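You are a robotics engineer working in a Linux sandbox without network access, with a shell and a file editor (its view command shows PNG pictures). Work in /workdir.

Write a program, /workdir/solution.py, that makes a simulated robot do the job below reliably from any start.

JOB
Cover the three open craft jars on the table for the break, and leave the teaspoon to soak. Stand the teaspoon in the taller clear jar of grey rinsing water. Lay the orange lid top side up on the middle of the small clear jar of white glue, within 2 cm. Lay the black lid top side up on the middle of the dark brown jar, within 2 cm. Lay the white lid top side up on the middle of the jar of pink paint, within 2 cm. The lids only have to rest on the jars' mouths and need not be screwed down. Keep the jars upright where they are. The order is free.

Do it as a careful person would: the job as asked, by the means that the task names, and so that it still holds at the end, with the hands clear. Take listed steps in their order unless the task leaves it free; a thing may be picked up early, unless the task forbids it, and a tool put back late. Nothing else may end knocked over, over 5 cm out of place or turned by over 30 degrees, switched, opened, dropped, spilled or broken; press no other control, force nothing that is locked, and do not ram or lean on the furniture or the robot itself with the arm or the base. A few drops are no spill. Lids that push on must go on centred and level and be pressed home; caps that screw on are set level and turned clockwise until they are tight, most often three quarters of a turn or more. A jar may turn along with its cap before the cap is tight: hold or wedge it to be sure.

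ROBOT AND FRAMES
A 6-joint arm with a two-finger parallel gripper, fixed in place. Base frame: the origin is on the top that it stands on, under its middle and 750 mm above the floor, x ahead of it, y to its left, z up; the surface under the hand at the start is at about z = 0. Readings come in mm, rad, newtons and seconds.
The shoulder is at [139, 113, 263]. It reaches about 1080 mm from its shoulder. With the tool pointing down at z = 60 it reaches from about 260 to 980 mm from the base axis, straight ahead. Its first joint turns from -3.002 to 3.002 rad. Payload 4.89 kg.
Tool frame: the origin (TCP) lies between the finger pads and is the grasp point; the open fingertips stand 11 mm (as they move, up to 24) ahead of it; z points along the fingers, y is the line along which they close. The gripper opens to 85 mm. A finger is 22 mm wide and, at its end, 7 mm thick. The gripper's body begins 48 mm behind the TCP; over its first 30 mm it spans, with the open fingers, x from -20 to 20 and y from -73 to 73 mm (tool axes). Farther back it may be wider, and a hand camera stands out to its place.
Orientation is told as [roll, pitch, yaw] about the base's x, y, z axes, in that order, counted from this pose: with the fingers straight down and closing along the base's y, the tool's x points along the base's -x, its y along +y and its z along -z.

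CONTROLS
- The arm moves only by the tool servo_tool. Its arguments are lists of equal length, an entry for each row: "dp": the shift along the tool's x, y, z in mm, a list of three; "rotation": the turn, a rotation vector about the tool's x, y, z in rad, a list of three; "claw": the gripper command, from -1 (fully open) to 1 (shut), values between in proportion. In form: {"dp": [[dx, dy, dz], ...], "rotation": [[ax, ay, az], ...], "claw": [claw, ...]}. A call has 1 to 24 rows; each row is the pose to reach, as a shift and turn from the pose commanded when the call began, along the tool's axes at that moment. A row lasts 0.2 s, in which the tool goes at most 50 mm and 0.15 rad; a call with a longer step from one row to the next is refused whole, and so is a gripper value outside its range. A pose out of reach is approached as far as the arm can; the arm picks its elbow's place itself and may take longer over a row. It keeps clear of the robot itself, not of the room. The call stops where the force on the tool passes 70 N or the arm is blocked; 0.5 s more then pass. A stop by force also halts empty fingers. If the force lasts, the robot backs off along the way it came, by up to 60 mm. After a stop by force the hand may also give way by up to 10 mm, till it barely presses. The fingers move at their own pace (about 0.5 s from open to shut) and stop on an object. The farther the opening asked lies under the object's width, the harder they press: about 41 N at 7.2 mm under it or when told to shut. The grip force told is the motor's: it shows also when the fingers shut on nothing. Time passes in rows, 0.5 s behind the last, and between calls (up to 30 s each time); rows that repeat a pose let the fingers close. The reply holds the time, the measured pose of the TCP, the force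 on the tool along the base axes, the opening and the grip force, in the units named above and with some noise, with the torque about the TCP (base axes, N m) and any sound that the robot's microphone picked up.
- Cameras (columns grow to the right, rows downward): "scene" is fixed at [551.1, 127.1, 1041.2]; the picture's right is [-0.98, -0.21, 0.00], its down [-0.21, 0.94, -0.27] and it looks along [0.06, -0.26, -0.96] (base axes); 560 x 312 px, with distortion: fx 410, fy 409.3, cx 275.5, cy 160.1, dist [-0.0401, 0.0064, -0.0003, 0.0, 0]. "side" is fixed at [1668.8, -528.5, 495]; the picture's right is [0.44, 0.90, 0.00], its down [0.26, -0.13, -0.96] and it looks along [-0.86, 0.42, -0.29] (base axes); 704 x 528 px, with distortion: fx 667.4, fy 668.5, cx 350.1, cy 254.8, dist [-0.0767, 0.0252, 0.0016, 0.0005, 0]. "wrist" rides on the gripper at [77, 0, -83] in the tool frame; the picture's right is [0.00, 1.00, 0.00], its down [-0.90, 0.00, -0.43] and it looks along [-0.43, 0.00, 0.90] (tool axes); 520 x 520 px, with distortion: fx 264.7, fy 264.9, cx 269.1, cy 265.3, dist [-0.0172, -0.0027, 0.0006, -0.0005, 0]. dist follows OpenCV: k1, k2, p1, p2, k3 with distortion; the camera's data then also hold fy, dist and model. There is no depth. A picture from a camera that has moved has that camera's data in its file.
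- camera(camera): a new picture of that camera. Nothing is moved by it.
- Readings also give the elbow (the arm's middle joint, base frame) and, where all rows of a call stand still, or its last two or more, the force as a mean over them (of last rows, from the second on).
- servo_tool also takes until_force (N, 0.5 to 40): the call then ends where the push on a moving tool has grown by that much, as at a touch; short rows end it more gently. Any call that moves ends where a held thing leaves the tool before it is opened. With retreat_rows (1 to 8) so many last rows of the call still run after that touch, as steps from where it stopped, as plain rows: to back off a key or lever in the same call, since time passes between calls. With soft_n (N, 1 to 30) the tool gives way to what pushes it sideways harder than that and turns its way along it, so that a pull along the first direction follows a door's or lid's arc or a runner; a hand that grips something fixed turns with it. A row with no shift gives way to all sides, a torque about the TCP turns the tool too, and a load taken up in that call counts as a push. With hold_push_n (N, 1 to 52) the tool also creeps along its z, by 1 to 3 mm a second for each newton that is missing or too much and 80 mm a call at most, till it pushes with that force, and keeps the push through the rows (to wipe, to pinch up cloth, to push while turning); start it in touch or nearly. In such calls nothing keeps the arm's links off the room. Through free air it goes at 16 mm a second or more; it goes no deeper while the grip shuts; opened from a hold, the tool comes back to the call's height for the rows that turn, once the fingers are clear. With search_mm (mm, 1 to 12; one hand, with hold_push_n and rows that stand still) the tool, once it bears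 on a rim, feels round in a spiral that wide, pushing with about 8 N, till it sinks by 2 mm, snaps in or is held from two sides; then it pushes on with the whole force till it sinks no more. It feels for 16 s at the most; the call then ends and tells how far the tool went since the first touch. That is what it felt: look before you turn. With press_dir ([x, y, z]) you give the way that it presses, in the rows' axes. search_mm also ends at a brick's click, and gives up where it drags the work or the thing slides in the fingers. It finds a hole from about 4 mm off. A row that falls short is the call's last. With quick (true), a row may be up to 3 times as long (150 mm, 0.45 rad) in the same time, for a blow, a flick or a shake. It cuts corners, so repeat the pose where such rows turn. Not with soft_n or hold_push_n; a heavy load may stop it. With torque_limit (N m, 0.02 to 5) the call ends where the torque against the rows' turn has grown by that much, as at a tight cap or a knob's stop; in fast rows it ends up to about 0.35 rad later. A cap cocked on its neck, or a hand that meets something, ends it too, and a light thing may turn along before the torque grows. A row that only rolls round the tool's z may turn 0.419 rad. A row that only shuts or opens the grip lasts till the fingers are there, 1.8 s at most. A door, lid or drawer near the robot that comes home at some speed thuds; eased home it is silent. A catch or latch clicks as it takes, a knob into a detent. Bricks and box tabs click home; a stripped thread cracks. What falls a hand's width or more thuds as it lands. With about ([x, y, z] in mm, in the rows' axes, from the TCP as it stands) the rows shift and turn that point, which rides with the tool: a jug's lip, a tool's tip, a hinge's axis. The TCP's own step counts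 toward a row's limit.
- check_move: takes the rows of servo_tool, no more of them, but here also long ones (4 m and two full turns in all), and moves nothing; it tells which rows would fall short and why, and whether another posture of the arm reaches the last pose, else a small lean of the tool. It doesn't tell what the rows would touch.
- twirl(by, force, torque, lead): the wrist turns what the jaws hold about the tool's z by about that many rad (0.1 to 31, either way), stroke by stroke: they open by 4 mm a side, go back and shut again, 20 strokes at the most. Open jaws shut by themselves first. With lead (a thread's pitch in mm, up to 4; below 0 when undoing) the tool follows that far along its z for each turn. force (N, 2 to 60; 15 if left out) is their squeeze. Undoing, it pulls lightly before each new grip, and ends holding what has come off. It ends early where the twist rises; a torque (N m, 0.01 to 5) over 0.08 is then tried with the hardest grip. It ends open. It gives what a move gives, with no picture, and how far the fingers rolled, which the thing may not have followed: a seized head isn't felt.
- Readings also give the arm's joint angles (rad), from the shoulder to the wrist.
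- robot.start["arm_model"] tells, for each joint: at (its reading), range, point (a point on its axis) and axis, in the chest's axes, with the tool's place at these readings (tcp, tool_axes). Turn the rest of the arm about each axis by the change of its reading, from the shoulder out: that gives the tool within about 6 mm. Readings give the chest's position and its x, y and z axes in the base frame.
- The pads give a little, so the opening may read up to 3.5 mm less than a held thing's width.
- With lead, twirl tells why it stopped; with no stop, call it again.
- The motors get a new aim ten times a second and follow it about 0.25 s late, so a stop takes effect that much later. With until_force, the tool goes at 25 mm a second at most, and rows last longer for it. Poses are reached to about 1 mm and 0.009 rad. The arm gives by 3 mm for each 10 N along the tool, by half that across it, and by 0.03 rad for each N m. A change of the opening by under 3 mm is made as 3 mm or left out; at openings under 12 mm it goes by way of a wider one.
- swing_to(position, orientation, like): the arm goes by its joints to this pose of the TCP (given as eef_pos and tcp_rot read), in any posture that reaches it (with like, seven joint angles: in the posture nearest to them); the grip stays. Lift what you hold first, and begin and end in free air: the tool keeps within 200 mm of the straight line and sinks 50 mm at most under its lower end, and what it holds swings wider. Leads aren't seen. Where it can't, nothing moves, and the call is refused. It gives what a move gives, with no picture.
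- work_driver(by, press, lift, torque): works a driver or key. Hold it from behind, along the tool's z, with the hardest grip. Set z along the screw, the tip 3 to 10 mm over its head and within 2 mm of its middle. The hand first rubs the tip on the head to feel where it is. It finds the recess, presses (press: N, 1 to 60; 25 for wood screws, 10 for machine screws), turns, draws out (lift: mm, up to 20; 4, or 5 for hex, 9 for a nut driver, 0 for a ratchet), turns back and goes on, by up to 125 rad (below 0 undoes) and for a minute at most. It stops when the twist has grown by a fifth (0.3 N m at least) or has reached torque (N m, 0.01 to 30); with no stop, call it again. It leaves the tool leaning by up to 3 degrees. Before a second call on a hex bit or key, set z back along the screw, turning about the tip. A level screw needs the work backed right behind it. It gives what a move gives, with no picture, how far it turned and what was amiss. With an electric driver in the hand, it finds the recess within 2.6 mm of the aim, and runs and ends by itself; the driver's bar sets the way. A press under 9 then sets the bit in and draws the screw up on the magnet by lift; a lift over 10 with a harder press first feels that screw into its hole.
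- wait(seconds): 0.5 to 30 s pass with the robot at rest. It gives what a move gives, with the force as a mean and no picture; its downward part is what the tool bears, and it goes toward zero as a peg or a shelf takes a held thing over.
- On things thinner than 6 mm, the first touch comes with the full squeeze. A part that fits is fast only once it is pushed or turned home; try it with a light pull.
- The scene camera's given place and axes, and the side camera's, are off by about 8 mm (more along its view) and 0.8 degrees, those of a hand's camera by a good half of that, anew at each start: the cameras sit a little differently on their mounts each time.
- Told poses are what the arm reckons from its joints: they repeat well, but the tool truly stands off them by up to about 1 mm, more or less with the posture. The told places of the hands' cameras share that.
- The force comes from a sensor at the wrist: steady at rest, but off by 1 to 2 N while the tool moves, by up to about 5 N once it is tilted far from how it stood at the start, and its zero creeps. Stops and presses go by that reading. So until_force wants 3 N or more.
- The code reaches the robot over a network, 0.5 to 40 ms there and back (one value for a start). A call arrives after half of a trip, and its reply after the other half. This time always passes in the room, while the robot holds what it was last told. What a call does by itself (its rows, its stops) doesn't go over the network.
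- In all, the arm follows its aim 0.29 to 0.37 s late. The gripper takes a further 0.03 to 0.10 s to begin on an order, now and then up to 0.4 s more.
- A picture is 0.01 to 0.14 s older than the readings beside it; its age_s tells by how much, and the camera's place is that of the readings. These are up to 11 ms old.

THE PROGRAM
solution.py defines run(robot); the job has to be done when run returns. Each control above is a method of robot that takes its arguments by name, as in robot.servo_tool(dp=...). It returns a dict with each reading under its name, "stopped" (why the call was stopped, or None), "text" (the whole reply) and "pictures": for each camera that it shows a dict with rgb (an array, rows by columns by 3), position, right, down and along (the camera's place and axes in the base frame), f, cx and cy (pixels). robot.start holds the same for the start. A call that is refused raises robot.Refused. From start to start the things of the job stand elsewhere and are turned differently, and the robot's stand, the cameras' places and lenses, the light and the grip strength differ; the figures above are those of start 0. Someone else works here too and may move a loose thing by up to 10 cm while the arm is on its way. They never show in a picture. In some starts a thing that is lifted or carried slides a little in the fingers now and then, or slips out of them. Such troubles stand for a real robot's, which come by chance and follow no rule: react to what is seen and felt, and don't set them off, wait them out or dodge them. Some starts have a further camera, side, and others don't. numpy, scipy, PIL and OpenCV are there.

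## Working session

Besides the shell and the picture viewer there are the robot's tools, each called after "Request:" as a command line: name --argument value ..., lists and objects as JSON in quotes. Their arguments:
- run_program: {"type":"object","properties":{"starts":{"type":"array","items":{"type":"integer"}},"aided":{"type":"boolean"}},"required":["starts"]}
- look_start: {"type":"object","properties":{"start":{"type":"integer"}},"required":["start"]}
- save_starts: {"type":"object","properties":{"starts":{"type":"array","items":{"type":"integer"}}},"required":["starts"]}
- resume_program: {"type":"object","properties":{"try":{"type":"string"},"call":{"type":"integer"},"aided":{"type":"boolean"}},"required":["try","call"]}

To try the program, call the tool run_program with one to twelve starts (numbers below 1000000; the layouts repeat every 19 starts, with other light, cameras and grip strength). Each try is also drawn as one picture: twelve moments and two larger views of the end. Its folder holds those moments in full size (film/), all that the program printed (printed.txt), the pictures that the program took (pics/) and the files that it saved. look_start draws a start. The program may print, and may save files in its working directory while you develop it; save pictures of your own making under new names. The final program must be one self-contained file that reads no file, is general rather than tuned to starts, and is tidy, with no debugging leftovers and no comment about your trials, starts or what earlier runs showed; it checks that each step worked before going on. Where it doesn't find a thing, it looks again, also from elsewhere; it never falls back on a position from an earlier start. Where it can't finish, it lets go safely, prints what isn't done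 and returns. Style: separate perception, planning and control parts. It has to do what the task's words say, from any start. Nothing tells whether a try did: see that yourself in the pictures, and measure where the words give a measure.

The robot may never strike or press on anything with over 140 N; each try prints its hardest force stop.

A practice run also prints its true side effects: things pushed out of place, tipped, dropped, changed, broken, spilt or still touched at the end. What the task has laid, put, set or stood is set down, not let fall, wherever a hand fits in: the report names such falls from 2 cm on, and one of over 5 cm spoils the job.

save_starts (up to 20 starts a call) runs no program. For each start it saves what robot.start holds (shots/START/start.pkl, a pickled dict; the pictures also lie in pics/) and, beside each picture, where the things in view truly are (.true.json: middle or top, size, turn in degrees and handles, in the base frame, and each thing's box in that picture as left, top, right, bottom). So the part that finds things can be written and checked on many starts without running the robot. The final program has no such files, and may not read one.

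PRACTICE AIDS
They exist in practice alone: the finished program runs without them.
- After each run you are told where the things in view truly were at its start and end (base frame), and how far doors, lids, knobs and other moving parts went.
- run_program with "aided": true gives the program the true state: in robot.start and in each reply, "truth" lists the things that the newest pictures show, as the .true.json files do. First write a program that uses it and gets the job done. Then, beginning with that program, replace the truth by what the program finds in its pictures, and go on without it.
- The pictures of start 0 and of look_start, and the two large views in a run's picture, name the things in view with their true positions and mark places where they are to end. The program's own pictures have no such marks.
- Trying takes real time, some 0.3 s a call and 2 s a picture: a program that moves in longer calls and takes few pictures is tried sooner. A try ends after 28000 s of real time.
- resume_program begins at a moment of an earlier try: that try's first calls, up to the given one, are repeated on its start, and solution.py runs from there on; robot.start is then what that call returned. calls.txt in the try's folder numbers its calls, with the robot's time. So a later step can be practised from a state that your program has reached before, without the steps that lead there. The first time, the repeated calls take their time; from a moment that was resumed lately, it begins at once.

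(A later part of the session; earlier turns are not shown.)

Request:
run_program --starts '[2011,2012,2013,2014,2015,2016,2017,2018,2019]' --aided false

```text
start 2011: the program ran to its end; ended at 206 s after 183 calls; force stops 0; side effects: none; picture: runs/025_start2011/film.png
truly, at the start (base frame, mm): teaspoon middle [742.0, -639.0, 7.0], turned -103.0 degrees; water jar middle [172.0, -549.0, 40.0], turned 143.0 degrees; glue jar lid middle [523.0, -424.0, 7.0], turned 45.0 degrees; glue jar middle [226.0, -227.0, 25.0], turned 97.0 degrees; resin jar lid middle [410.0, -311.0, 7.0], turned 45.0 degrees; resin jar middle [509.0, -546.0, 25.0], turned -85.0 degrees; pink paint jar lid middle [622.0, -509.0, 7.0], turned 45.0 degrees; pink paint jar middle [407.0, -455.0, 25.0], turned -56.0 degrees; sponge middle [152.0, -400.0, 16.0]; plywood plaque middle [163.0, -699.0, 3.0], turned 45.0 degrees; plywood plaque middle [223.0, -760.0, 3.0], turned 45.0 degrees; rubber stamp middle [407.0, -795.0, 39.0], turned 135.0 degrees
truly, at the end (base frame, mm): teaspoon middle [185.0, -551.0, 59.0], turned 178.0 degrees; water jar middle [172.0, -549.0, 40.0], turned 143.0 degrees; glue jar lid middle [223.0, -228.0, 50.0], turned -176.0 degrees; glue jar middle [223.0, -228.0, 25.0], turned 97.0 degrees; resin jar lid middle [509.0, -545.0, 50.0], turned 51.0 degrees; resin jar middle [509.0, -545.0, 25.0], turned -85.0 degrees; pink paint jar lid middle [407.0, -454.0, 50.0], turned 35.0 degrees; pink paint jar middle [407.0, -454.0, 25.0], turned -56.0 degrees; sponge middle [152.0, -400.0, 16.0]; plywood plaque middle [163.0, -699.0, 3.0], turned 45.0 degrees; plywood plaque middle [223.0, -760.0, 3.0], turned 45.0 degrees; rubber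 stamp middle [407.0, -795.0, 39.0], turned 135.0 degrees
truly, parts that move: punch lever turns from 0 (shut) to 18 (open) degrees: -0 at the start, -0 to -0 on the way, -0 at the end; glue trigger slides from 0 (shut) to 10 (open) mm: -0 at the start, -0 to -0 on the way, -0 at the end; wheel plate turns from 0 (shut) to 360 (open) degrees: -0 at the start, -0 to -0 on the way, -0 at the end
the arm fell short

start 2012: the program ran to its end; ended at 214 s after 180 calls; force stops 0; side effects: none; picture: runs/025_start2012/film.png
truly, at the start (base frame, mm): teaspoon middle [546.0, -639.0, 7.0], turned 56.0 degrees; water jar middle [399.0, -676.0, 40.0], turned 60.0 degrees; glue jar lid middle [523.0, -424.0, 7.0], turned 45.0 degrees; glue jar middle [181.0, -250.0, 25.0], turned -73.0 degrees; resin jar lid middle [410.0, -311.0, 7.0], turned 45.0 degrees; resin jar middle [464.0, -576.0, 25.0], turned -47.0 degrees; pink paint jar lid middle [622.0, -509.0, 7.0], turned 45.0 degrees; pink paint jar middle [373.0, -429.0, 25.0], turned -76.0 degrees
truly, at the end (base frame, mm): teaspoon middle [387.0, -682.0, 59.0], turned 29.0 degrees; water jar middle [399.0, -676.0, 40.0], turned 60.0 degrees; glue jar lid middle [182.0, -251.0, 50.0], turned 170.0 degrees; glue jar middle [182.0, -251.0, 25.0], turned -73.0 degrees; resin jar lid middle [464.0, -576.0, 50.0], turned 50.0 degrees; resin jar middle [464.0, -576.0, 25.0], turned -47.0 degrees; pink paint jar lid middle [372.0, -430.0, 50.0], turned 35.0 degrees; pink paint jar middle [372.0, -430.0, 25.0], turned -76.0 degrees
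truly, parts that move: wheel plate turns from 0 (shut) to 360 (open) degrees: -0 at the start, -0 to -0 on the way, -0 at the end; punch lever turns from 0 (shut) to 18 (open) degrees: -0 at the start, -0 to -0 on the way, -0 at the end; glue trigger slides from 0 (shut) to 10 (open) mm: -0 at the start, -0 to -0 on the way, -0 at the end

start 2013: the program ran to its end; ended at 221 s after 183 calls; force stops 0; side effects: none; picture: runs/025_start2013/film.png
truly, at the start (base frame, mm): teaspoon middle [781.0, -86.0, 7.0], turned 135.0 degrees; water jar middle [530.0, -237.0, 40.0], turned 142.0 degrees; glue jar lid middle [670.0, 70.0, 7.0], turned 90.0 degrees; glue jar middle [332.0, 67.0, 25.0], turned -104.0 degrees; resin jar lid middle [510.0, 70.0, 7.0], turned 90.0 degrees; resin jar middle [937.0, 73.0, 25.0], turned 73.0 degrees; pink paint jar lid middle [800.0, 80.0, 7.0], turned 90.0 degrees; pink paint jar middle [557.0, -22.0, 25.0], turned 105.0 degrees
truly, at the end (base frame, mm): teaspoon middle [540.0, -245.0, 59.0], turned 136.0 degrees; water jar middle [530.0, -237.0, 40.0], turned 142.0 degrees; glue jar lid middle [332.0, 69.0, 50.0], turned -135.0 degrees; glue jar middle [332.0, 69.0, 25.0], turned -104.0 degrees; resin jar lid middle [937.0, 73.0, 50.0], turned -20.0 degrees; resin jar middle [937.0, 73.0, 25.0], turned 73.0 degrees; pink paint jar lid middle [558.0, -22.0, 50.0], turned 80.0 degrees; pink paint jar middle [558.0, -22.0, 25.0], turned 105.0 degrees
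truly, parts that move: wheel plate turns from 0 (shut) to 360 (open) degrees: -0 at the start, -0 to -0 on the way, -0 at the end; glue trigger slides from 0 (shut) to 10 (open) mm: -0 at the start, -0 to -0 on the way, -0 at the end; punch lever turns from 0 (shut) to 18 (open) degrees: -0 at the start, -0 to -0 on the way, -0 at the end

start 2014: the program ran to its end; ended at 210 s after 183 calls; force stops 0; side effects: none; picture: runs/025_start2014/film.png
truly, at the start (base frame, mm): teaspoon middle [921.0, 55.0, 7.0], turned -77.0 degrees; water jar middle [638.0, -237.0, 40.0], turned -169.0 degrees; glue jar lid middle [670.0, 70.0, 7.0], turned 90.0 degrees; glue jar middle [471.0, -61.0, 25.0], turned 20.0 degrees; resin jar lid middle [510.0, 70.0, 7.0], turned 90.0 degrees; resin jar middle [710.0, -26.0, 25.0], turned -23.0 degrees; pink paint jar lid middle [800.0, 80.0, 7.0], turned 90.0 degrees; pink paint jar middle [650.0, -119.0, 25.0], turned 18.0 degrees; sponge middle [390.0, -175.0, 16.0]
truly, at the end (base frame, mm): teaspoon middle [647.0, -228.0, 59.0], turned -136.0 degrees; water jar middle [638.0, -237.0, 40.0], turned -169.0 degrees; glue jar lid middle [471.0, -61.0, 50.0], turned 65.0 degrees; glue jar middle [471.0, -61.0, 25.0], turned 19.0 degrees; resin jar lid middle [710.0, -25.0, 50.0], turned 90.0 degrees; resin jar middle [710.0, -25.0, 25.0], turned -23.0 degrees; pink paint jar lid middle [648.0, -118.0, 50.0], turned 80.0 degrees; pink paint jar middle [648.0, -118.0, 25.0], turned 18.0 degrees; sponge middle [390.0, -175.0, 16.0]
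truly, parts that move: glue trigger slides from 0 (shut) to 10 (open) mm: -0 at the start, -0 to -0 on the way, -0 at the end; punch lever turns from 0 (shut) to 18 (open) degrees: -0 at the start, -0 to -0 on the way, -0 at the end; wheel plate turns from 0 (shut) to 360 (open) degrees: -0 at the start, -0 to -0 on the way, -0 at the end

start 2015: the program ran to its end; ended at 246 s after 203 calls; force stops 0; side effects: none; picture: runs/025_start2015/film.png
truly, at the start (base frame, mm): teaspoon middle [974.0, 33.0, 7.0], turned -13.0 degrees; water jar middle [531.0, -276.0, 40.0], turned -74.0 degrees; glue jar lid middle [670.0, 70.0, 7.0], turned 90.0 degrees; glue jar middle [415.0, 16.0, 25.0], turned -171.0 degrees; resin jar lid middle [510.0, 70.0, 7.0], turned 90.0 degrees; resin jar middle [823.0, -49.0, 25.0], turned 119.0 degrees; pink paint jar lid middle [800.0, 80.0, 7.0], turned 90.0 degrees; pink paint jar middle [524.0, -40.0, 25.0], turned -130.0 degrees; sponge middle [390.0, -175.0, 16.0]; plywood plaque middle [610.0, -379.0, 3.0], turned 90.0 degrees; plywood plaque middle [695.0, -379.0, 3.0], turned 90.0 degrees; big clay pot middle [580.0, -535.0, 86.0], turned 90.0 degrees; sequin sachet middle [337.0, -328.0, 10.0], turned 87.0 degrees; rubber stamp middle [850.0, -275.0, 39.0], turned -180.0 degrees; stopper middle [305.0, -322.0, 10.0], turned -147.0 degrees; steel dish middle [321.0, -342.0, 6.0], turned 90.0 degrees
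truly, at the end (base frame, mm): teaspoon middle [513.0, -287.0, 64.0], turned 30.0 degrees; water jar middle [531.0, -276.0, 40.0], turned -74.0 degrees; glue jar lid middle [415.0, 16.0, 50.0], turned 168.0 degrees; glue jar middle [415.0, 16.0, 25.0], turned -171.0 degrees; resin jar lid middle [823.0, -48.0, 50.0], turned 82.0 degrees; resin jar middle [823.0, -48.0, 25.0], turned 120.0 degrees; pink paint jar lid middle [522.0, -39.0, 50.0], turned 65.0 degrees; pink paint jar middle [522.0, -39.0, 25.0], turned -130.0 degrees; sponge middle [390.0, -175.0, 16.0]; plywood plaque middle [610.0, -379.0, 3.0], turned 90.0 degrees; plywood plaque middle [695.0, -379.0, 3.0], turned 90.0 degrees; big clay pot middle [580.0, -535.0, 86.0], turned 90.0 degrees; sequin sachet middle [337.0, -328.0, 10.0], turned 87.0 degrees; rubber stamp middle [850.0, -275.0, 39.0], turned -180.0 degrees; stopper middle [305.0, -322.0, 10.0], turned -147.0 degrees; steel dish middle [321.0, -342.0, 6.0], turned 90.0 degrees
truly, parts that move: glue trigger slides from 0 (shut) to 10 (open) mm: -0 at the start, -0 to -0 on the way, -0 at the end; glue gun power key slides from 0 (shut) to 3 (open) mm: -0 at the start, -0 to -0 on the way, -0 at the end; wheel plate turns from 0 (shut) to 360 (open) degrees: -0 at the start, -0 to -0 on the way, -0 at the end; punch lever turns from 0 (shut) to 18 (open) degrees: -0 at the start, -0 to -0 on the way, -0 at the end

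start 2016: the program ran to its end; ended at 238 s after 199 calls; force stops 0; side effects: none; picture: runs/025_start2016/film.png
truly, at the start (base frame, mm): teaspoon middle [971.0, -15.0, 7.0], turned -59.0 degrees; water jar middle [505.0, -266.0, 40.0], turned 177.0 degrees; glue jar lid middle [670.0, 70.0, 7.0], turned 90.0 degrees; glue jar middle [507.0, -51.0, 25.0], turned 24.0 degrees; resin jar lid middle [510.0, 70.0, 7.0], turned 90.0 degrees; resin jar middle [611.0, -69.0, 25.0], turned -174.0 degrees; pink paint jar lid middle [800.0, 80.0, 7.0], turned 90.0 degrees; pink paint jar middle [394.0, 42.0, 25.0], turned -31.0 degrees
truly, at the end (base frame, mm): teaspoon middle [513.0, -256.0, 59.0], turned -131.0 degrees; water jar middle [505.0, -266.0, 40.0], turned 177.0 degrees; glue jar lid middle [508.0, -51.0, 50.0], turned 85.0 degrees; glue jar middle [508.0, -51.0, 25.0], turned 24.0 degrees; resin jar lid middle [610.0, -69.0, 50.0], turned 86.0 degrees; resin jar middle [610.0, -69.0, 25.0], turned -174.0 degrees; pink paint jar lid middle [394.0, 42.0, 50.0], turned 180.0 degrees; pink paint jar middle [394.0, 42.0, 25.0], turned -31.0 degrees
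truly, parts that move: wheel plate turns from 0 (shut) to 360 (open) degrees: -0 at the start, -0 to -0 on the way, -0 at the end; glue trigger slides from 0 (shut) to 10 (open) mm: -0 at the start, -0 to -0 on the way, -0 at the end; punch lever turns from 0 (shut) to 18 (open) degrees: -0 at the start, -0 to -0 on the way, -0 at the end; glue gun power key slides from 0 (shut) to 3 (open) mm: -0 at the start, -0 to -0 on the way, -0 at the end
the teaspoon is no longer where it was

start 2017: the program ran to its end; ended at 304 s after 262 calls; force stops 0; side effects: none; picture: runs/025_start2017/film.png
truly, at the start (base frame, mm): teaspoon middle [644.0, -622.0, 7.0], turned -155.0 degrees; water jar middle [351.0, -561.0, 40.0], turned -148.0 degrees; glue jar lid middle [523.0, -424.0, 7.0], turned 45.0 degrees; glue jar middle [287.0, -400.0, 25.0], turned 0.0 degrees; resin jar lid middle [410.0, -311.0, 7.0], turned 45.0 degrees; resin jar middle [469.0, -487.0, 25.0], turned -128.0 degrees; pink paint jar lid middle [622.0, -509.0, 7.0], turned 45.0 degrees; pink paint jar middle [220.0, -271.0, 25.0], turned -34.0 degrees
truly, at the end (base frame, mm): teaspoon middle [364.0, -561.0, 59.0], turned -179.0 degrees; water jar middle [351.0, -561.0, 40.0], turned -148.0 degrees; glue jar lid middle [287.0, -401.0, 50.0], turned 14.0 degrees; glue jar middle [287.0, -401.0, 25.0], turned 0.0 degrees; resin jar lid middle [469.0, -487.0, 50.0], turned 55.0 degrees; resin jar middle [469.0, -487.0, 25.0], turned -128.0 degrees; pink paint jar lid middle [220.0, -270.0, 50.0], turned 115.0 degrees; pink paint jar middle [220.0, -270.0, 25.0], turned -34.0 degrees
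truly, parts that move: punch lever turns from 0 (shut) to 18 (open) degrees: -0 at the start, -0 to -0 on the way, -0 at the end
the teaspoon slipped out of the fingers
the teaspoon slipped out of the fingers

start 2018: the program ran to its end; ended at 244 s after 201 calls; force stops 0; side effects: none; picture: runs/025_start2018/film.png
truly, at the start (base frame, mm): teaspoon middle [940.0, -47.0, 7.0], turned -84.0 degrees; water jar middle [694.0, -222.0, 40.0], turned 32.0 degrees; glue jar lid middle [670.0, 70.0, 7.0], turned 90.0 degrees; glue jar middle [372.0, 68.0, 25.0], turned -33.0 degrees; resin jar lid middle [510.0, 70.0, 7.0], turned 90.0 degrees; resin jar middle [853.0, -87.0, 25.0], turned 107.0 degrees; pink paint jar lid middle [800.0, 80.0, 7.0], turned 90.0 degrees; pink paint jar middle [624.0, -55.0, 25.0], turned 46.0 degrees
truly, at the end (base frame, mm): teaspoon middle [704.0, -214.0, 59.0], turned -139.0 degrees; water jar middle [694.0, -222.0, 40.0], turned 32.0 degrees; glue jar lid middle [373.0, 68.0, 50.0], turned -146.0 degrees; glue jar middle [373.0, 68.0, 25.0], turned -33.0 degrees; resin jar lid middle [853.0, -87.0, 50.0], turned 79.0 degrees; resin jar middle [853.0, -87.0, 25.0], turned 107.0 degrees; pink paint jar lid middle [624.0, -55.0, 50.0], turned 81.0 degrees; pink paint jar middle [624.0, -55.0, 25.0], turned 45.0 degrees
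truly, parts that move: glue gun power key slides from 0 (shut) to 3 (open) mm: -0 at the start, -0 to -0 on the way, -0 at the end; glue trigger slides from 0 (shut) to 10 (open) mm: -0 at the start, -0 to -0 on the way, -0 at the end; punch lever turns from 0 (shut) to 18 (open) degrees: -0 at the start, -0 to -0 on the way, -0 at the end
the teaspoon is no longer where it was

start 2019: the program ran to its end; ended at 223 s after 183 calls; force stops 0; side effects: none; picture: runs/025_start2019/film.png
truly, at the start (base frame, mm): teaspoon middle [958.0, -55.0, 7.0], turned -37.0 degrees; water jar middle [792.0, -189.0, 40.0], turned 3.0 degrees; glue jar lid middle [670.0, 70.0, 7.0], turned 90.0 degrees; glue jar middle [366.0, 25.0, 25.0], turned -107.0 degrees; resin jar lid middle [510.0, 70.0, 7.0], turned 90.0 degrees; resin jar middle [693.0, -84.0, 25.0], turned 89.0 degrees; pink paint jar lid middle [800.0, 80.0, 7.0], turned 90.0 degrees; pink paint jar middle [539.0, -21.0, 25.0], turned 39.0 degrees
truly, at the end (base frame, mm): teaspoon middle [798.0, -178.0, 59.0], turned -121.0 degrees; water jar middle [792.0, -189.0, 40.0], turned 3.0 degrees; glue jar lid middle [365.0, 24.0, 50.0], turned -158.0 degrees; glue jar middle [365.0, 24.0, 25.0], turned -107.0 degrees; resin jar lid middle [693.0, -84.0, 50.0], turned 68.0 degrees; resin jar middle [693.0, -84.0, 25.0], turned 89.0 degrees; pink paint jar lid middle [539.0, -20.0, 50.0], turned 90.0 degrees; pink paint jar middle [539.0, -20.0, 25.0], turned 39.0 degrees
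truly, parts that move: punch lever turns from 0 (shut) to 18 (open) degrees: -0 at the start, -0 to -0 on the way, -0 at the end; glue gun power key slides from 0 (shut) to 3 (open) mm: -0 at the start, -0 to -0 on the way, -0 at the end
```

```bash
cd /workdir && sed -n '34,100p' runs/025_start2011/calls.txt | awk '{printf "%s:%s:%s  ", $1,$2,substr($4,1,3)}'; echo; echo; sed -n '101,183p' runs/025_start2011/calls.txt | awk '{printf "%s:%s:%s  ", $1,$2,substr($4,1,3)}'; echo; python3 - <<'EOF'
import cv2,numpy as np,glob
ims=[]
for d in sorted(glob.glob('/workdir/runs/025_*')):
    f=sorted(glob.glob(d+'/pics/*_wrist.png'))[-1]
    im=cv2.resize(cv2.imread(f),(340,340)); cv2.putText(im,d[-4:],(5,22),0,0.7,(0,255,255),2); ims.append(im)
cv2.imwrite('/workdir/view/s.png',np.vstack([np.hstack(ims[i:i+3]) for i in (0,3,6)]))
EOF
```

```text
34:32.2:cam  35:43.8:che  36:46.2:ser  37:46.2:cam  38:48.0:ser  39:48.0:cam  40:49.4:ser  41:49.4:che  42:51.0:ser  43:52.4:ser  44:52.4:cam  45:55.4:ser  46:55.4:cam  47:56.7:ser  48:58.5:ser  49:58.5:che  50:63.3:ser  51:63.3:cam  52:65.0:ser  53:65.0:cam  54:65.5:che  55:67.1:ser  56:68.5:ser  57:68.5:cam  58:69.9:ser  59:71.7:ser  60:72.9:ser  61:74.3:ser  62:74.4:che  63:76.0:ser  64:76.0:cam  65:77.6:ser  66:77.6:cam  67:78.0:che  68:80.0:ser  69:80.0:cam  70:81.8:ser  71:81.8:cam  72:83.3:ser  73:83.3:che  74:84.9:ser  75:86.4:ser  76:86.4:cam  77:89.4:ser  78:89.4:cam  79:90.8:ser  80:92.6:ser  81:92.7:che  82:95.1:ser  83:95.1:cam  84:96.7:ser  85:96.7:cam  86:97.2:che  87:98.8:ser  88:100.3:ser  89:100.3:cam  90:101.6:ser  91:103.5:ser  92:104.7:ser  93:106.1:ser  94:106.2:che  95:107.8:ser  96:107.8:cam  97:109.4:ser  98:109.4:cam  99:109.7:che  100:111.3:ser  

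101:111.3:cam  102:113.2:ser  103:113.2:cam  104:114.7:ser  105:114.7:che  106:116.3:ser  107:117.7:ser  108:117.7:cam  109:120.7:ser  110:120.7:cam  111:122.0:ser  112:123.8:ser  113:123.8:che  114:125.7:ser  115:125.7:cam  116:127.3:ser  117:127.3:cam  118:127.8:che  119:129.4:ser  120:130.8:ser  121:130.8:cam  122:132.2:ser  123:134.0:ser  124:135.2:ser  125:136.6:ser  126:136.7:che  127:138.3:ser  128:138.3:cam  129:139.9:ser  130:139.9:cam  131:140.2:che  132:145.6:ser  133:145.7:cam  134:147.5:ser  135:147.5:cam  136:150.5:ser  137:150.5:che  138:152.7:ser  139:154.2:ser  140:154.2:cam  141:157.2:ser  142:157.2:cam  143:158.4:ser  144:160.2:ser  145:160.3:che  146:163.9:ser  147:163.9:cam  148:165.7:ser  149:165.7:cam  150:166.3:che  151:168.7:ser  152:168.7:cam  153:170.3:ser  154:174.4:ser  155:175.6:ser  156:177.4:ser  157:178.8:ser  158:178.8:che  159:181.3:ser  160:181.3:cam  161:183.1:ser  162:183.1:cam  163:183.7:che  164:186.9:ser  165:186.9:cam  166:188.5:ser  167:188.5:cam  168:188.9:che  169:192.1:ser  170:192.1:cam  171:193.9:ser  172:193.9:cam  173:194.2:che  174:196.0:ser  175:196.0:cam  176:197.6:ser  177:197.6:cam  178:197.9:che  179:200.3:ser  180:200.3:cam  181:202.2:ser  182:202.2:cam  183:205.9:ser  
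```

View /workdir/view/s.png

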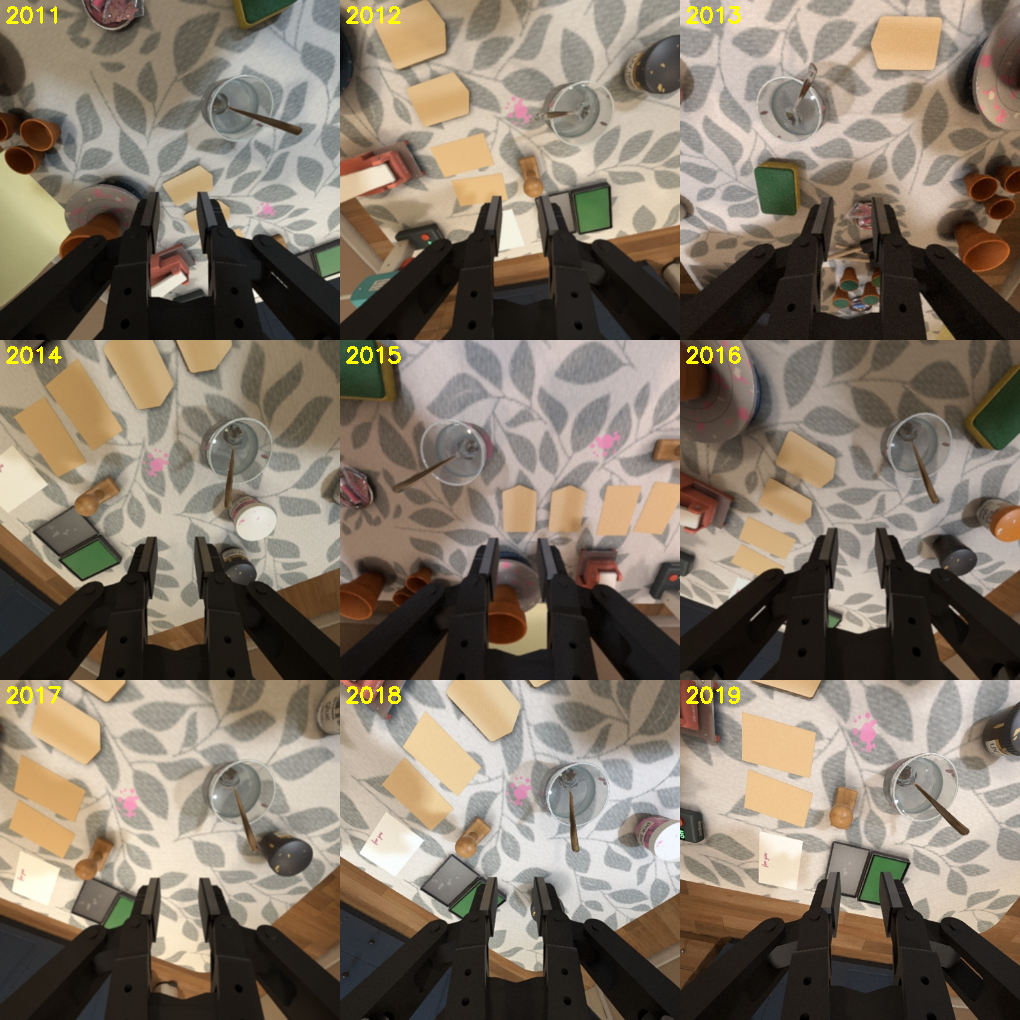

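```bash
cd /workdir && md5sum solution.py final_candidate2.py && python -m py_compile solution.py && wc -l solution.py && grep -nE "open\(|pickle|truth|imwrite|np\.load|np\.save|\.json" solution.py | head
```

```text
99e9f94dad9582b60e44f612cc5c32d7  solution.py
99e9f94dad9582b60e44f612cc5c32d7  final_candidate2.py
1635 solution.py
```

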